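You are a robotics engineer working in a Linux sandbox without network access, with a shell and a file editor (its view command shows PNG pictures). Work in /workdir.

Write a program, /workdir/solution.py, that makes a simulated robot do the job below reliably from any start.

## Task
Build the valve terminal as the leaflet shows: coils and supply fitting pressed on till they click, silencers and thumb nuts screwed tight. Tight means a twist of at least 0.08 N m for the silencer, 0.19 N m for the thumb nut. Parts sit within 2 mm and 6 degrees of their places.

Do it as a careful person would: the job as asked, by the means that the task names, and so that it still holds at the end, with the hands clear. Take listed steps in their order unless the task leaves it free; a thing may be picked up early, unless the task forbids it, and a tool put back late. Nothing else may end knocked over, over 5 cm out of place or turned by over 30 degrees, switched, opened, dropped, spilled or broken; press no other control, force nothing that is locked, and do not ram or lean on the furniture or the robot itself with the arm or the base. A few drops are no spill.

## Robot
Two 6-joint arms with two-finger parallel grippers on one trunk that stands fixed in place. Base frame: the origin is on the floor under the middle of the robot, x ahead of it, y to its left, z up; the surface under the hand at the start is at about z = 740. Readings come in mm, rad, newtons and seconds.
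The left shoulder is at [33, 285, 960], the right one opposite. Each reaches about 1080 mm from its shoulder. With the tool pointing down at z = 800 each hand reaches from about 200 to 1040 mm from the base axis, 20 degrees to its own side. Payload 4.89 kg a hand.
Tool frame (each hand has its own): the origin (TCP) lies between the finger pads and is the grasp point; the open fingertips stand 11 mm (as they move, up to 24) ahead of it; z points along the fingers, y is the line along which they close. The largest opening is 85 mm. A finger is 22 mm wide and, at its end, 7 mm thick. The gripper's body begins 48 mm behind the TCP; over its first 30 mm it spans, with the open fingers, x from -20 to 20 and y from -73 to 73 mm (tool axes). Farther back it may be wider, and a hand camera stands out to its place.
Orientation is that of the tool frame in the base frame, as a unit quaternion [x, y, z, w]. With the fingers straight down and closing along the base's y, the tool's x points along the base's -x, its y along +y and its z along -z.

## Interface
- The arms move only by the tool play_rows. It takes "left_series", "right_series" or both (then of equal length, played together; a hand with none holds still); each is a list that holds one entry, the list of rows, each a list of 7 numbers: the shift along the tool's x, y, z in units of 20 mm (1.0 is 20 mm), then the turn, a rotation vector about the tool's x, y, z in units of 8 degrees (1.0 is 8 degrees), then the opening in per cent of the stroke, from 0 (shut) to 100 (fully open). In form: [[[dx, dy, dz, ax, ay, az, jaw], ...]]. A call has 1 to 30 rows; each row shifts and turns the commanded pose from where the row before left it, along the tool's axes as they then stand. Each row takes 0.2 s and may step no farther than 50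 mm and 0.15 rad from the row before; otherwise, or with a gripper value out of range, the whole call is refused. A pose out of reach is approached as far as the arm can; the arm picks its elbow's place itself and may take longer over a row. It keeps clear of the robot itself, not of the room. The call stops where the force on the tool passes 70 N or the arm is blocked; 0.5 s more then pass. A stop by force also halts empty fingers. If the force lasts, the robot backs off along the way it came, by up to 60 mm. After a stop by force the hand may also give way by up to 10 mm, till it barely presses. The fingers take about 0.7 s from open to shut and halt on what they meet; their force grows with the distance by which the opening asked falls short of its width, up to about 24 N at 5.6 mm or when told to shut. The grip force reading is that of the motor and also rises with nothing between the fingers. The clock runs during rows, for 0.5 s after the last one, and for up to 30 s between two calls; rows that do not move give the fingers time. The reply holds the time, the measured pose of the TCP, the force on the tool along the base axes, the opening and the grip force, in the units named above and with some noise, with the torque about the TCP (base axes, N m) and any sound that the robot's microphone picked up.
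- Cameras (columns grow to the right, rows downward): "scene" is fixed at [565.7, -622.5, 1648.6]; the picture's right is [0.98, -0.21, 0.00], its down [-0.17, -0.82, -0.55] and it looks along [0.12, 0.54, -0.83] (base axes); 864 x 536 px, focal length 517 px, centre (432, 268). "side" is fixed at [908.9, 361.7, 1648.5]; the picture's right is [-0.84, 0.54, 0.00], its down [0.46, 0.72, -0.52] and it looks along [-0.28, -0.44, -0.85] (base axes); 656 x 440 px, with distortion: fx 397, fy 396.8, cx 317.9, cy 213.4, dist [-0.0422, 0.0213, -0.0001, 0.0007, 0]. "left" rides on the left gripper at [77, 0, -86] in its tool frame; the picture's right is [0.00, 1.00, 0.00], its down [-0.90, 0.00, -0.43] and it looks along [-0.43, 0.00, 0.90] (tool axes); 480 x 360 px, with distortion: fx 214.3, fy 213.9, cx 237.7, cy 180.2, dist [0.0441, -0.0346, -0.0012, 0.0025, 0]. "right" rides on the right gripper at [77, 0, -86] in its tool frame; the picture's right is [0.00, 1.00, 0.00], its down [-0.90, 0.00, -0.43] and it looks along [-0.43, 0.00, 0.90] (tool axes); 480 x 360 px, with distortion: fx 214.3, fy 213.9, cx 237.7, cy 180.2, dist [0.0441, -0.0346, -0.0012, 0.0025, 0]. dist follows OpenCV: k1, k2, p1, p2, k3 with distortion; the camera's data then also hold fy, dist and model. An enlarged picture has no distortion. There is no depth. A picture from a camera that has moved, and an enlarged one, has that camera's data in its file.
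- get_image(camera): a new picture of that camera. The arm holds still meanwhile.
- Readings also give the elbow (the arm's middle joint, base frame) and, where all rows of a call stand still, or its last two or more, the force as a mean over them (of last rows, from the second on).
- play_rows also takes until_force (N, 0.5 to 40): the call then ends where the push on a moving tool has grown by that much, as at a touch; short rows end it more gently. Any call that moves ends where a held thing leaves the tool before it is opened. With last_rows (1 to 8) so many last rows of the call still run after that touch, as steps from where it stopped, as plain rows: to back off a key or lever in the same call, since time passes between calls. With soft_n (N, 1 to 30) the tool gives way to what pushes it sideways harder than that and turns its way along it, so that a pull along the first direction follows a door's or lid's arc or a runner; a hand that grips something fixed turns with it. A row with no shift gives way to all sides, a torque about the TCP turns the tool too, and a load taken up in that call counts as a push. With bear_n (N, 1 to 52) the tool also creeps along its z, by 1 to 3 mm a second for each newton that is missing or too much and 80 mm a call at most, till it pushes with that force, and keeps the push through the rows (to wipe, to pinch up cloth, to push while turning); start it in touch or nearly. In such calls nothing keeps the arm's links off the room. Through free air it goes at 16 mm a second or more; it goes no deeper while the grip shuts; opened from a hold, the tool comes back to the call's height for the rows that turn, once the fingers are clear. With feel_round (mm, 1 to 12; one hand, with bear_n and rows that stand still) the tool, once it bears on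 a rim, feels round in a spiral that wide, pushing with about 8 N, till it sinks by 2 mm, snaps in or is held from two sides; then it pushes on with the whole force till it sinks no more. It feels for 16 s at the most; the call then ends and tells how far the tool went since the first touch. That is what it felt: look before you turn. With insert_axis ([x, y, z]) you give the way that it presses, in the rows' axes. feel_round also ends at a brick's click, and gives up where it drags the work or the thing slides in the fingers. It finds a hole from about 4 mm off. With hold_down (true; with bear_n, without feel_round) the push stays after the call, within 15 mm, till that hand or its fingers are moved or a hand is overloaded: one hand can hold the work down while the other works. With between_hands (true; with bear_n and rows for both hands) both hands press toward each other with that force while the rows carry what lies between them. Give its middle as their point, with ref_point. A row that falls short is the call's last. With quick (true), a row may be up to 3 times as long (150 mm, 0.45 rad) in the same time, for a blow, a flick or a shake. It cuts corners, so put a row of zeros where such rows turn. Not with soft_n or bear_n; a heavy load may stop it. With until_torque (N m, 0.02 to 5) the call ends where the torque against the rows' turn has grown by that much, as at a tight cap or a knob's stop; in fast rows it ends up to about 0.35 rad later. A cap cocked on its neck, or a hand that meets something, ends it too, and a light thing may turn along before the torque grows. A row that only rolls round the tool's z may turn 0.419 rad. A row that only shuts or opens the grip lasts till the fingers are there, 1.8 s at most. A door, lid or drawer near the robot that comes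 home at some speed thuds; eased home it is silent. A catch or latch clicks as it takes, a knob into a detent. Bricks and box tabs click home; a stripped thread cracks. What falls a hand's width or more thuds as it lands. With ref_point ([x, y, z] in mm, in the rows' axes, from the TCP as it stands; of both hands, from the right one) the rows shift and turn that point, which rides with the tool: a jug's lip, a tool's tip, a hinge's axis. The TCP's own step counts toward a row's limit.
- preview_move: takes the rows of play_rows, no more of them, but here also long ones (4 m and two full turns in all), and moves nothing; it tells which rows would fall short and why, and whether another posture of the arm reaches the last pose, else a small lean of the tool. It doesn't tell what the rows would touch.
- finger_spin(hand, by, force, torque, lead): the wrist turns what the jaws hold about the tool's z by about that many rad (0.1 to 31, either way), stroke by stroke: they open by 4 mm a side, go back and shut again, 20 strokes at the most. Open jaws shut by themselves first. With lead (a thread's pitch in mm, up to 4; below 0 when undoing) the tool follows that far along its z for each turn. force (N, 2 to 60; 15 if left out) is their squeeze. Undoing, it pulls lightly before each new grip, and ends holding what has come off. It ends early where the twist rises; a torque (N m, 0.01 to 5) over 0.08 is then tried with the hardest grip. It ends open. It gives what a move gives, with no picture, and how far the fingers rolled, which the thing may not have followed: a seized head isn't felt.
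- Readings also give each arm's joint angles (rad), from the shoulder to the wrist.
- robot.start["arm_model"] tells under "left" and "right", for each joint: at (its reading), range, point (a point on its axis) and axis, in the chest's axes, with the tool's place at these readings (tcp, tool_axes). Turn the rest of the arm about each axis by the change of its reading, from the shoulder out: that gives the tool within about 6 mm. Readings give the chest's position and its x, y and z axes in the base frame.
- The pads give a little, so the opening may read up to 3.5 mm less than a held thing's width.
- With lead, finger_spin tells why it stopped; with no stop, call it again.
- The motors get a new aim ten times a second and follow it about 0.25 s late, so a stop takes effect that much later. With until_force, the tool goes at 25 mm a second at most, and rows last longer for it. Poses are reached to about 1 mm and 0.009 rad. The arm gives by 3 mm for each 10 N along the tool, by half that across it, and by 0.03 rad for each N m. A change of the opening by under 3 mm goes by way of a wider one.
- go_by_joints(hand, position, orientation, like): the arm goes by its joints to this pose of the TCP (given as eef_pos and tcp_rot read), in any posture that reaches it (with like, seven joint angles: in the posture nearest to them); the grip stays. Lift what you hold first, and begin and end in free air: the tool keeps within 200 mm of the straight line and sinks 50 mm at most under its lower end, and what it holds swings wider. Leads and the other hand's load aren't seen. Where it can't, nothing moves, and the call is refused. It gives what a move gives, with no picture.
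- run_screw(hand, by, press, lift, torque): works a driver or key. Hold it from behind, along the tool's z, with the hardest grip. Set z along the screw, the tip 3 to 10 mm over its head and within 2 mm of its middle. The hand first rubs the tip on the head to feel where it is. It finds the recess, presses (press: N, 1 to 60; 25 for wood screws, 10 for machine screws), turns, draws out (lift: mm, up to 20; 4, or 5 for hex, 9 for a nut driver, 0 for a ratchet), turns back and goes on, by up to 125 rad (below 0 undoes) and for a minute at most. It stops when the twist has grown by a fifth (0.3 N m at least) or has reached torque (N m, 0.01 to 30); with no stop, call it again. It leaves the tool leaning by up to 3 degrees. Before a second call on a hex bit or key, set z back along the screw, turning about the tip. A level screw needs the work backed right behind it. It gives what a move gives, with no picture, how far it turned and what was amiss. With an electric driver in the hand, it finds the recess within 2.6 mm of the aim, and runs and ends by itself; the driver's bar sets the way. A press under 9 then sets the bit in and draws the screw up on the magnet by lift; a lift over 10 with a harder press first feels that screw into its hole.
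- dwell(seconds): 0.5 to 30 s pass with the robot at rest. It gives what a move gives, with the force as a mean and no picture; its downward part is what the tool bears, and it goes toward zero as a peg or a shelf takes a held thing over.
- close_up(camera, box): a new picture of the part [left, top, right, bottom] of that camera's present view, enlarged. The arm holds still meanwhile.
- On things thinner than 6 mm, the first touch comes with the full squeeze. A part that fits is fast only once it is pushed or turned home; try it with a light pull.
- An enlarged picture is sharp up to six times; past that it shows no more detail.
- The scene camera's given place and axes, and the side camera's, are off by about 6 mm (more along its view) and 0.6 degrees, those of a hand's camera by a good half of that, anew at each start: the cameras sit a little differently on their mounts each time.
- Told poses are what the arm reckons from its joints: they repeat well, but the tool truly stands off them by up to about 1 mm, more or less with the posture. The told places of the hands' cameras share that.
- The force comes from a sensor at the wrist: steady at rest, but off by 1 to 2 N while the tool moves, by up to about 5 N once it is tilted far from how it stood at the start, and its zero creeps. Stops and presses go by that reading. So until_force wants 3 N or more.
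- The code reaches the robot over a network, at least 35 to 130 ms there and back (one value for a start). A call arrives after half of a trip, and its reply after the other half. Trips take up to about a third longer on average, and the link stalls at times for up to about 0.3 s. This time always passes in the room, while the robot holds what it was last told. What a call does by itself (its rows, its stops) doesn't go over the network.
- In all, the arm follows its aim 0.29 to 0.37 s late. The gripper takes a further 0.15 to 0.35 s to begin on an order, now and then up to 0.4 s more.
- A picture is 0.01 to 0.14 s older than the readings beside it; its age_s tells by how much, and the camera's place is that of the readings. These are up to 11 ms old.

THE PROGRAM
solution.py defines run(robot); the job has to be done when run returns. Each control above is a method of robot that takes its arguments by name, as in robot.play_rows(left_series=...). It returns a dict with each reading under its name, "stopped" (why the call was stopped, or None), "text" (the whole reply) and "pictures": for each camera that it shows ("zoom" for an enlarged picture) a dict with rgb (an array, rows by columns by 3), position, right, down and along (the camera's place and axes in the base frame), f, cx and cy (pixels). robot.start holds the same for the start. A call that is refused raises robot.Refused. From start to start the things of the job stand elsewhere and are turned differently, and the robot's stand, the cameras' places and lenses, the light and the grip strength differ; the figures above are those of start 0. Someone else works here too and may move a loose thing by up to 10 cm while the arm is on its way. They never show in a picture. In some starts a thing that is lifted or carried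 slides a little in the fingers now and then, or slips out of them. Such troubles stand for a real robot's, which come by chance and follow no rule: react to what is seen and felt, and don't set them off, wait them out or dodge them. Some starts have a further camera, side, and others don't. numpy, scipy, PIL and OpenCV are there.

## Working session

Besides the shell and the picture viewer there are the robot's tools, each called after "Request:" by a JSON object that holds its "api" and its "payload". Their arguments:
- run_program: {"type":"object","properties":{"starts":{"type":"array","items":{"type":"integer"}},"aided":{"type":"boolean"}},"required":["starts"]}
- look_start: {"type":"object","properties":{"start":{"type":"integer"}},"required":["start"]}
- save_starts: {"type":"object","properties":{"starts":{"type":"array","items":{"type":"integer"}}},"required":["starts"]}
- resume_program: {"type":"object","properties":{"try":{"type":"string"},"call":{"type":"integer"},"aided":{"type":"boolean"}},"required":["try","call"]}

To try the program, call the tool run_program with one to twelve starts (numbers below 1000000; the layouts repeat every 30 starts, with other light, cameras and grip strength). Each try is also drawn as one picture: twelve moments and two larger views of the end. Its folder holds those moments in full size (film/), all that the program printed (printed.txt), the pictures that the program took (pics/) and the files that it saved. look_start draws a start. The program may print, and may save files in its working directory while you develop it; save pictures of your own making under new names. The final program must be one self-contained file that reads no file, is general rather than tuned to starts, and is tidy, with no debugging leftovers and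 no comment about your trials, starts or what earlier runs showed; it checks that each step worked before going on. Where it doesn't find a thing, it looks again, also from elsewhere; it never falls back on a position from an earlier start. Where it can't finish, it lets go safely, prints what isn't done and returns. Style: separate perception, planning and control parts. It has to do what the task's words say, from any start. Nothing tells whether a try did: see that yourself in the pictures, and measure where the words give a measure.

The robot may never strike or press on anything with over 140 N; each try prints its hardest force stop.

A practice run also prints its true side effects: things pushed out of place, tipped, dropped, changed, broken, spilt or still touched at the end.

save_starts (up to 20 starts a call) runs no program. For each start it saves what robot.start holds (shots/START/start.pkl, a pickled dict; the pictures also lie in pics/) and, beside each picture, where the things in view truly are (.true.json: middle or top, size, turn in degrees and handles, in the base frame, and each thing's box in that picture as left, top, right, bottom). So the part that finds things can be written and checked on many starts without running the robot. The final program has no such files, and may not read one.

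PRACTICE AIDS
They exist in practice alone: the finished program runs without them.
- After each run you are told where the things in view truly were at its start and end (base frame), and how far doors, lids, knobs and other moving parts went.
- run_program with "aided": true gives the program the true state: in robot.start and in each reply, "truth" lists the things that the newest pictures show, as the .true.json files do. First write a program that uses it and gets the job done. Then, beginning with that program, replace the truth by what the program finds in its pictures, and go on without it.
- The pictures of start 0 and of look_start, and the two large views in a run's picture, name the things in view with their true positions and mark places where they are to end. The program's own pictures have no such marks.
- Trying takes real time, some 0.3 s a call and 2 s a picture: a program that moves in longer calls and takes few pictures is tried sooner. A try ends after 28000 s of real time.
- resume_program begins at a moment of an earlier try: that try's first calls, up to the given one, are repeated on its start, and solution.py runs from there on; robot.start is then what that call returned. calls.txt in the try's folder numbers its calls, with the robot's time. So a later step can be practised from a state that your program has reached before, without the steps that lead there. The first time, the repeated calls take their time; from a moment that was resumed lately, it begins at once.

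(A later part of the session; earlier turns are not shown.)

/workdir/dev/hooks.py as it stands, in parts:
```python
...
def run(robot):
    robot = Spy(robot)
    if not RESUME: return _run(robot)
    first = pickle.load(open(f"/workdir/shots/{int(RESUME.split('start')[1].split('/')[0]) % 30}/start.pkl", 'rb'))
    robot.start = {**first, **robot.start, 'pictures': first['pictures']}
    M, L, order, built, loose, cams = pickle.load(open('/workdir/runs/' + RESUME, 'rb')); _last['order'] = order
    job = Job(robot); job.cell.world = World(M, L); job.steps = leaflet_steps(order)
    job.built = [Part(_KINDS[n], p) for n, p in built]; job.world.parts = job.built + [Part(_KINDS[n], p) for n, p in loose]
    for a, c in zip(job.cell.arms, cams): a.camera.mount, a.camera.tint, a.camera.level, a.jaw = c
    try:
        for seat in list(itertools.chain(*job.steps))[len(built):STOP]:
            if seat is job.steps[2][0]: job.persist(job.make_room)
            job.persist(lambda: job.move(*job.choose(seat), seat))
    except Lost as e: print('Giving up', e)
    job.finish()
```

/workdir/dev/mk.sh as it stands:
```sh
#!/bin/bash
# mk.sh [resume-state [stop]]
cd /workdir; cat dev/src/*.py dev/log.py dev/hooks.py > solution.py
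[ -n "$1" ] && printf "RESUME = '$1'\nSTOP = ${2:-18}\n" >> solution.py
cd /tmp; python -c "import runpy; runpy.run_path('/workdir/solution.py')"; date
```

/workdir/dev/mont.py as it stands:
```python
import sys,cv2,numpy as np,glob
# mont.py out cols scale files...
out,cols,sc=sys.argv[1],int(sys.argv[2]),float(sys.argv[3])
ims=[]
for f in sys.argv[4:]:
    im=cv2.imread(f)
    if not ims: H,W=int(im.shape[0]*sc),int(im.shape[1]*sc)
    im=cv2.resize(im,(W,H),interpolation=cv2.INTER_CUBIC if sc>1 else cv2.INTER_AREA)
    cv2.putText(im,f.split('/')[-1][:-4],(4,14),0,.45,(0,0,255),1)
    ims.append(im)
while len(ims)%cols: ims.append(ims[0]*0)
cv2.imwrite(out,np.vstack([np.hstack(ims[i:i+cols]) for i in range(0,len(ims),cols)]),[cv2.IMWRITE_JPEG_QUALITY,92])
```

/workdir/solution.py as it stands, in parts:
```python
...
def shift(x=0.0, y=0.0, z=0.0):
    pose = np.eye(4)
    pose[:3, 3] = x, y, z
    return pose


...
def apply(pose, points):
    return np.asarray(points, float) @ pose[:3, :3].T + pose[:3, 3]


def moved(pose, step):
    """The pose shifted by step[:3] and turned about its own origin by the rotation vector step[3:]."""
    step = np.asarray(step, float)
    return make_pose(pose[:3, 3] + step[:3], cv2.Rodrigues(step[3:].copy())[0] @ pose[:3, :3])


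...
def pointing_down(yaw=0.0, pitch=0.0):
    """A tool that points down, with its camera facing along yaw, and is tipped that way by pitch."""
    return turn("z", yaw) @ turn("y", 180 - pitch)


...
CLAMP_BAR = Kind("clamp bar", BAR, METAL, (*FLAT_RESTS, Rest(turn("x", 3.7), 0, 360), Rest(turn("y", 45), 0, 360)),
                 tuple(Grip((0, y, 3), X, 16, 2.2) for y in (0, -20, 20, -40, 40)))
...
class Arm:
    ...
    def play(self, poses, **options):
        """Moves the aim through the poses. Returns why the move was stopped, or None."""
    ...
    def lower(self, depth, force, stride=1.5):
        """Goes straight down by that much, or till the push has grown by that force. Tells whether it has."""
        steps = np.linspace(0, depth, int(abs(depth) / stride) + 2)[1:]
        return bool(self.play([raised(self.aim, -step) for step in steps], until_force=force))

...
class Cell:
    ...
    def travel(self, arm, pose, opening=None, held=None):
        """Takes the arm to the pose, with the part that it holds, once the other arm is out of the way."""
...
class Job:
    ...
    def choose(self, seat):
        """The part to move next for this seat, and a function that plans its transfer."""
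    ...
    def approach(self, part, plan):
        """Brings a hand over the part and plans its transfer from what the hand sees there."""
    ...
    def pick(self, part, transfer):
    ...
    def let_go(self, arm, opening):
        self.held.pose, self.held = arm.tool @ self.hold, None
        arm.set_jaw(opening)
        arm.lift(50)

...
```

View /workdir/v/a.png

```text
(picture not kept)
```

```bash
cd /workdir; awk '/built 10/,/built 11/' runs/010_start2/log.txt | cut -c1-170 | grep -v ' [lr] [23]  \[' | head -60
```

```text
== call 252 built 10 real 473s cpu 47s
   #253 619s l 10  [661.  251.2 830. ] F [0.  0.2 0.7] Tz 0.0 w 85.1 
look d54 blue valve [664.48 260.95 759.54] moved [ 0.88 -0.63 -1.15 -1.12  0.5  -0.58] tilt 0.19 score 0.78
pick blue valve left final w 79 85.0 lean 0.19 cost 13.39
   #255 621s l 6  [662.1 252.  800.6] F [-0.1  0.4  0.8] Tz 0.02 w 85.1 
   #258 626s l 10 {'until_force': 5} [662.2 252.2 775. ] F [0.3 0.1 0.8] Tz 0.01 w 85.1 
   #259 628s l 1  [662.3 252.1 775.3] F [ 0.2 -0.2  3.7] Tz 0.0 w 79.5 
   #260 630s l 4  [661.7 252.  804.4] F [ 0.4  0.4 -0.6] Tz 0.01 w 79.5 
   #261 634s l 19  [728.2  39.2 820.3] F [ 0.1  0.3 -0.1] Tz 0.01 w 79.5 
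hold d55 [-0.29  0.2  -0.01 -0.07 -0.6   0.05] 0.67
base d56 [ 0.3   0.79 -1.15  0.37  0.01 -0.63] 0.81
   #266 638s l 9 {'until_force': 4} [727.9  39.9 810.5] F [0.7 0.  0.9] Tz 0.01 w 79.5 stopped in row 4: FORCE
   #267 639s l 8 {'until_force': 5} [727.9  39.9 810.5] F [0.3 0.1 0.8] Tz 0.0 w 79.5 stopped in row 4: FORCE
   #269 642s l 9 {'until_force': 4} [728.1  41.5 810.4] F [0.4 0.2 0.7] Tz 0.0 w 79.5 stopped in row 4: FORCE
   #270 643s l 8 {'until_force': 5} [728.1  41.5 810.4] F [ 0.3 -0.3  0.9] Tz 0.01 w 79.5 stopped in row 4: FORCE
   #272 646s l 9 {'until_force': 4} [728.2  39.1 810.5] F [0.7 0.5 0.6] Tz 0.02 w 79.5 stopped in row 4: FORCE
   #273 647s l 8 {'until_force': 5} [728.2  39.1 810.4] F [0.4 0.3 0.8] Tz 0.01 w 79.5 stopped in row 4: FORCE
   #276 651s l 9 {'until_force': 4} [727.2  40.4 810.3] F [0.4 0.  0.5] Tz 0.0 w 79.5 stopped in row 4: FORCE
   #277 652s l 8 {'until_force': 5} [727.2  40.4 810.3] F [0.4 0.2 1.2] Tz 0.0 w 79.5 stopped in row 4: FORCE
   #279 655s l 9 {'until_force': 4} [728.9  40.2 810.3] F [-0.3  0.2  1.6] Tz 0.0 w 79.5 stopped in row 4: FORCE
   #280 656s l 8 {'until_force': 5} [728.8  40.2 810.3] F [-0.2  0.2  1.4] Tz 0.0 w 79.5 stopped in row 4: FORCE
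   #285 662s l 9 {'until_force': 4} [726.8  41.1 810.3] F [-0.3  0.6  1. ] Tz 0.0 w 79.5 stopped in row 4: FORCE
   #286 664s l 8 {'until_force': 5} [726.8  41.1 810.3] F [-0.1  0.5  1.2] Tz 0.01 w 79.5 stopped in row 4: FORCE
   #291 670s l 9 {'until_force': 4} [729.1  41.3 810.4] F [0.3 0.4 0.8] Tz 0.0 w 79.5 stopped in row 4: FORCE
   #292 671s l 8 {'until_force': 5} [729.2  41.3 810.4] F [0.4 0.2 1.1] Tz 0.02 w 79.5 stopped in row 4: FORCE
   #295 674s l 9 {'until_force': 4} [727.3  39.1 810.3] F [0.2 0.4 1. ] Tz 0.01 w 79.5 stopped in row 3: FORCE
   #296 676s l 8 {'until_force': 5} [727.3  39.  810.3] F [0.4 0.1 0.4] Tz -0.01 w 79.5 stopped in row 4: FORCE
   #298 679s l 9 {'until_force': 4} [728.8  38.6 810.3] F [0.2 0.  1.3] Tz 0.0 w 79.5 stopped in row 4: FORCE
   #299 680s l 8 {'until_force': 5} [728.9  38.6 810.3] F [ 0.1 -0.1  1.2] Tz 0.01 w 79.5 stopped in row 4: FORCE
   #304 686s l 9 {'until_force': 4} [727.8  43.2 810.4] F [0.3 0.1 0.2] Tz 0.0 w 79.5 stopped in row 4: FORCE
   #305 687s l 8 {'until_force': 5} [727.8  43.2 810.4] F [ 0.3 -0.1  0.6] Tz 0.0 w 79.5 stopped in row 4: FORCE
   #309 692s l 9 {'until_force': 4} [727.2  37.1 810. ] F [-0.9  0.3 -0.4] Tz 0.02 w 79.5 stopped in row 4: FORCE
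   #310 693s l 8 {'until_force': 5} [727.6  37.6 810.5] F [-1.8 -0.3  0.4] Tz 0.0 w 79.5 stopped in row 4: FORCE
   #315 699s l 9 {'until_force': 4} [727.4  42.6 811.5] F [0.2 0.1 0.8] Tz 0.01 w 79.5 stopped in row 3: FORCE
   #318 702s l 9 {'until_force': 4} [729.6  43.  811.7] F [0.2 0.1 0.5] Tz 0.0 w 79.5 stopped in row 3: FORCE
   #320 706s l 9 {'until_force': 4} [726.4  37.7 805.7] F [0.4 0.  1.3] Tz 0.02 w 79.5 stopped in row 7: FORCE
in blue valve [-1.75 -2.39  1.82 -0.03 -0.14 -0.07] calls 57
   #321 708s l 1  [726.4  37.7 805.7] F [0.4 0.  1. ] Tz 0.02 w 83.5 
   #322 709s l 5  [727.   37.5 855.8] F [0.2 0.1 0.1] Tz -0.01 w 83.5 
base d57 [-0.45 -1.14 -1.24  0.33  0.02 -0.19] 0.94
confirm d58 blue valve [-0.93 -0.17  0.01 -0.    0.   -0.47] 0.65
== call 324 built 11 real 536s cpu 48s
```

```bash
cd /workdir; python dev/mont.py v/a.png 2 0.9 runs/010_start2/d055_hold.jpg runs/010_start2/d056_base.jpg runs/010_start0/d093_look.jpg runs/010_start0/d022_look.jpg
```

```text
(no output)
```

View /workdir/v/a.png

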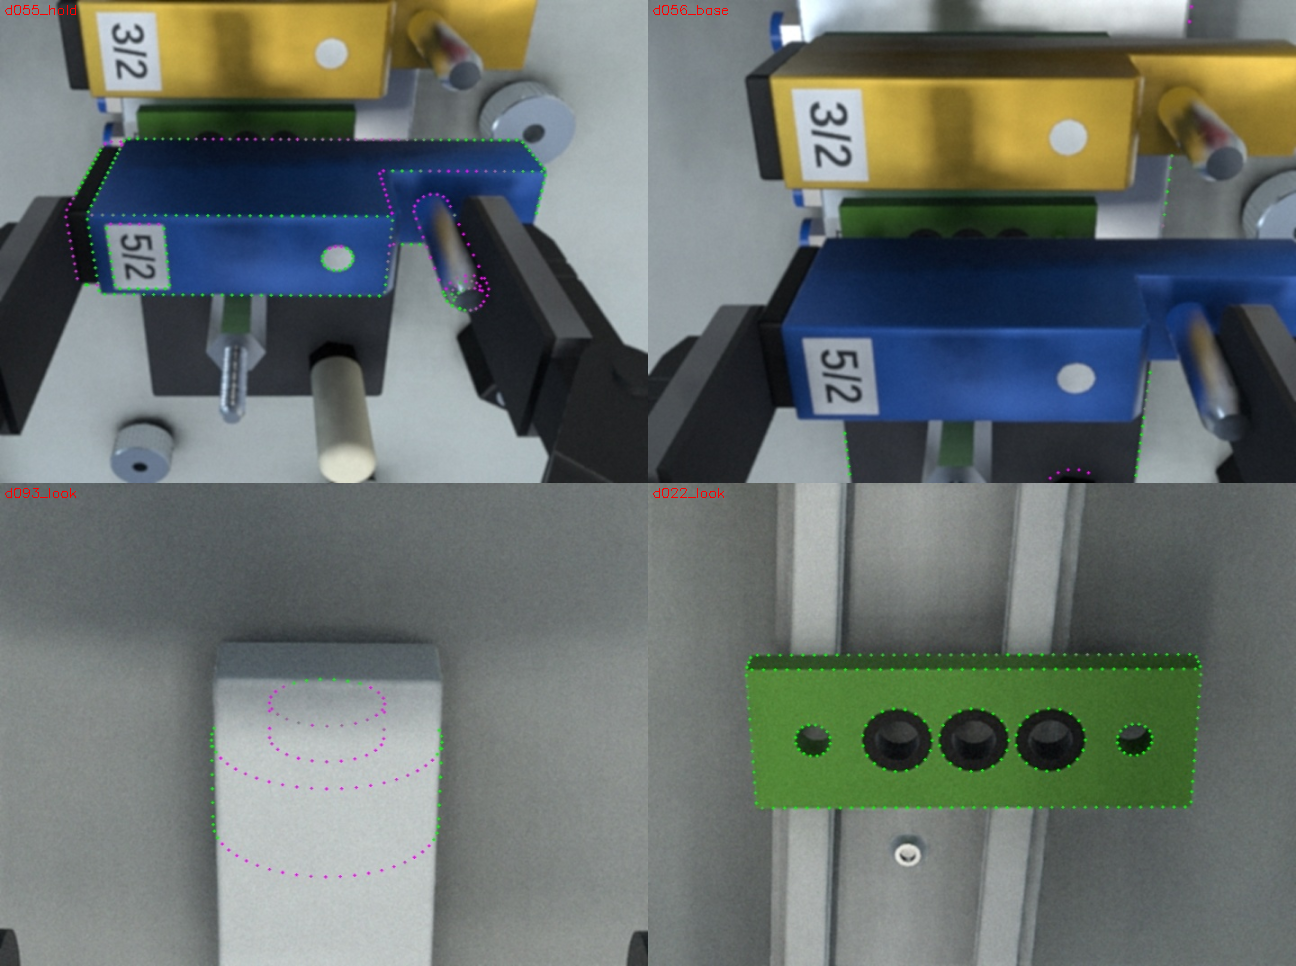

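```bash
cd /workdir; python - <<'E'
s=open('dev/hooks.py').read()
s=s.replace("    try:\n        for seat in list(","    if 'experiment' in globals(): return experiment(job)\n    try:\n        for seat in list(")
open('dev/hooks.py','w').write(s)
E
dev/mk.sh 010_start0/state57.pkl; cat >> solution.py <<'E'
def experiment(job):
    for seat in (job.steps[1][0], job.steps[4][0], job.steps[3][0], job.steps[5][0], job.steps[2][1]):
        part, plan = job.choose(seat); t = job.approach(part, plan); job.pick(part, t); arm = t.arm; back = arm.aim
        up = shift(600, 0, 1000) @ pointing_down()
        job.cell.travel(arm, up, held=part)
        show = moved(up, [0, 0, 0, -1.5, 0, 0]); arm.play([show, show])
        c = job.robot.start['pictures']['scene']; p = apply(arm.tool @ job.hold, part.kind.body.middle) - c['position']
        u, v = c['cx'] + c['f'] * (p @ c['right']) / (p @ c['along']), c['cy'] + c['f'] * (p @ c['down']) / (p @ c['along'])
        r = 90 if part.kind is CLAMP_BAR else 45
        im = job.robot.close_up(camera='scene', box=[int(u - 1.6 * r), int(v - r), int(u + 1.6 * r), int(v + r)])['pictures']['zoom']['rgb']
        cv2.imwrite(f"under_{part.kind.name.split()[-1]}.png", im[:, :, ::-1])
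        arm.play([up, up]); part.pose = arm.tool @ job.hold; job.cell.travel(arm, back, held=part); arm.lower(35, 4); job.let_go(arm, arm.opening + 8)
E
```

```text
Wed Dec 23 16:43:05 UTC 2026
```

Request:
{"api": "resume_program", "payload": {"try": "010_start0", "call": 57, "aided": true}}

```text
start 0: the program crashed; ended at 251 s after 58 calls; force stops 1, the hardest at 70 N; side effects: wj nut is still touched; picture: runs/011_start0/film.png
truly, at the start (base frame, mm): seal plate middle [706.0, 272.0, 742.0], turned -99.0 degrees; blue valve middle [820.0, -70.0, 760.0], turned -10.0 degrees; seal plate middle [590.0, 195.0, 753.0], turned -86.0 degrees; red valve middle [645.0, -60.0, 760.0], turned 27.0 degrees; seal plate middle [642.0, 145.0, 748.0], turned -92.0 degrees; gold valve middle [744.0, 151.0, 760.0], turned -26.0 degrees; seal plate middle [599.0, 62.0, 742.0], turned -91.0 degrees; blue valve middle [903.0, 213.0, 760.0], turned -118.0 degrees; clamp bar middle [576.0, -86.0, 754.0], turned -87.0 degrees; solenoid coil middle [744.0, -366.0, 754.0], turned -59.0 degrees; solenoid coil middle [706.0, -316.0, 754.0], turned 97.0 degrees; solenoid coil middle [815.0, -238.0, 754.0], turned -156.0 degrees; solenoid coil middle [626.0, -169.0, 754.0], turned -150.0 degrees; silencer middle [680.0, -469.0, 761.0], turned 16.0 degrees; thumb nut middle [691.0, -390.0, 747.0], turned 52.0 degrees; silencer middle [536.0, -184.0, 761.0], turned -70.0 degrees
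truly, at the end (base frame, mm): seal plate middle [706.0, 272.0, 742.0], turned -99.0 degrees; blue valve middle [820.0, -70.0, 760.0], turned -10.0 degrees; seal plate middle [589.0, 195.0, 753.0], turned -85.0 degrees; red valve middle [645.0, -60.0, 760.0], turned 27.0 degrees; seal plate middle [642.0, 145.0, 748.0], turned -92.0 degrees; gold valve middle [744.0, 151.0, 760.0], turned -26.0 degrees; seal plate middle [599.0, 62.0, 742.0], turned -91.0 degrees; blue valve middle [903.0, 213.0, 760.0], turned -118.0 degrees; clamp bar middle [577.0, -86.0, 754.0], turned -87.0 degrees; solenoid coil middle [744.0, -366.0, 754.0], turned -59.0 degrees; solenoid coil middle [715.0, -331.0, 754.0], turned 169.0 degrees; solenoid coil middle [815.0, -238.0, 754.0], turned -156.0 degrees; solenoid coil middle [629.0, -179.0, 756.0], turned -141.0 degrees; silencer middle [680.0, -469.0, 761.0], turned 16.0 degrees; thumb nut middle [692.0, -329.0, 754.0], turned 58.0 degrees; silencer middle [536.0, -184.0, 761.0], turned -70.0 degrees
Traceback (most recent call last):
  File "solution.py", line 1858, in run
    if 'experiment' in globals(): return experiment(job)
                                         ~~~~~~~~~~^^^^^
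  File "solution.py", line 1878, in experiment
    arm.play([up, up]); part.pose = arm.tool @ job.hold; job.cell.travel(arm, back, held=part); arm.lower(35, 4); job.let_go(arm, arm.opening + 8)
                                                         ~~~~~~~~~~~~~~~^^^^^^^^^^^^^^^^^^^^^^
  File "solution.py", line 1342, in travel
    arm.follow(poses)
    ~~~~~~~~~~^^^^^^^
  File "solution.py", line 1253, in follow
    raise Trouble(f"the {self.hand} hand didn't get to its place ({stopped or 'it fell short'})")
<run_path>.Trouble: the right hand didn't get to its place (stopped in row 16 (right hand): the force on the tool passed its limit at 70 N (the readings are from after the stop); the commanded pose is now the measured one)
```

```bash
cd /workdir; python dev/mont.py v/a.png 2 0.7 runs/011_start0/under_*.png
```

```text
(no output)
```

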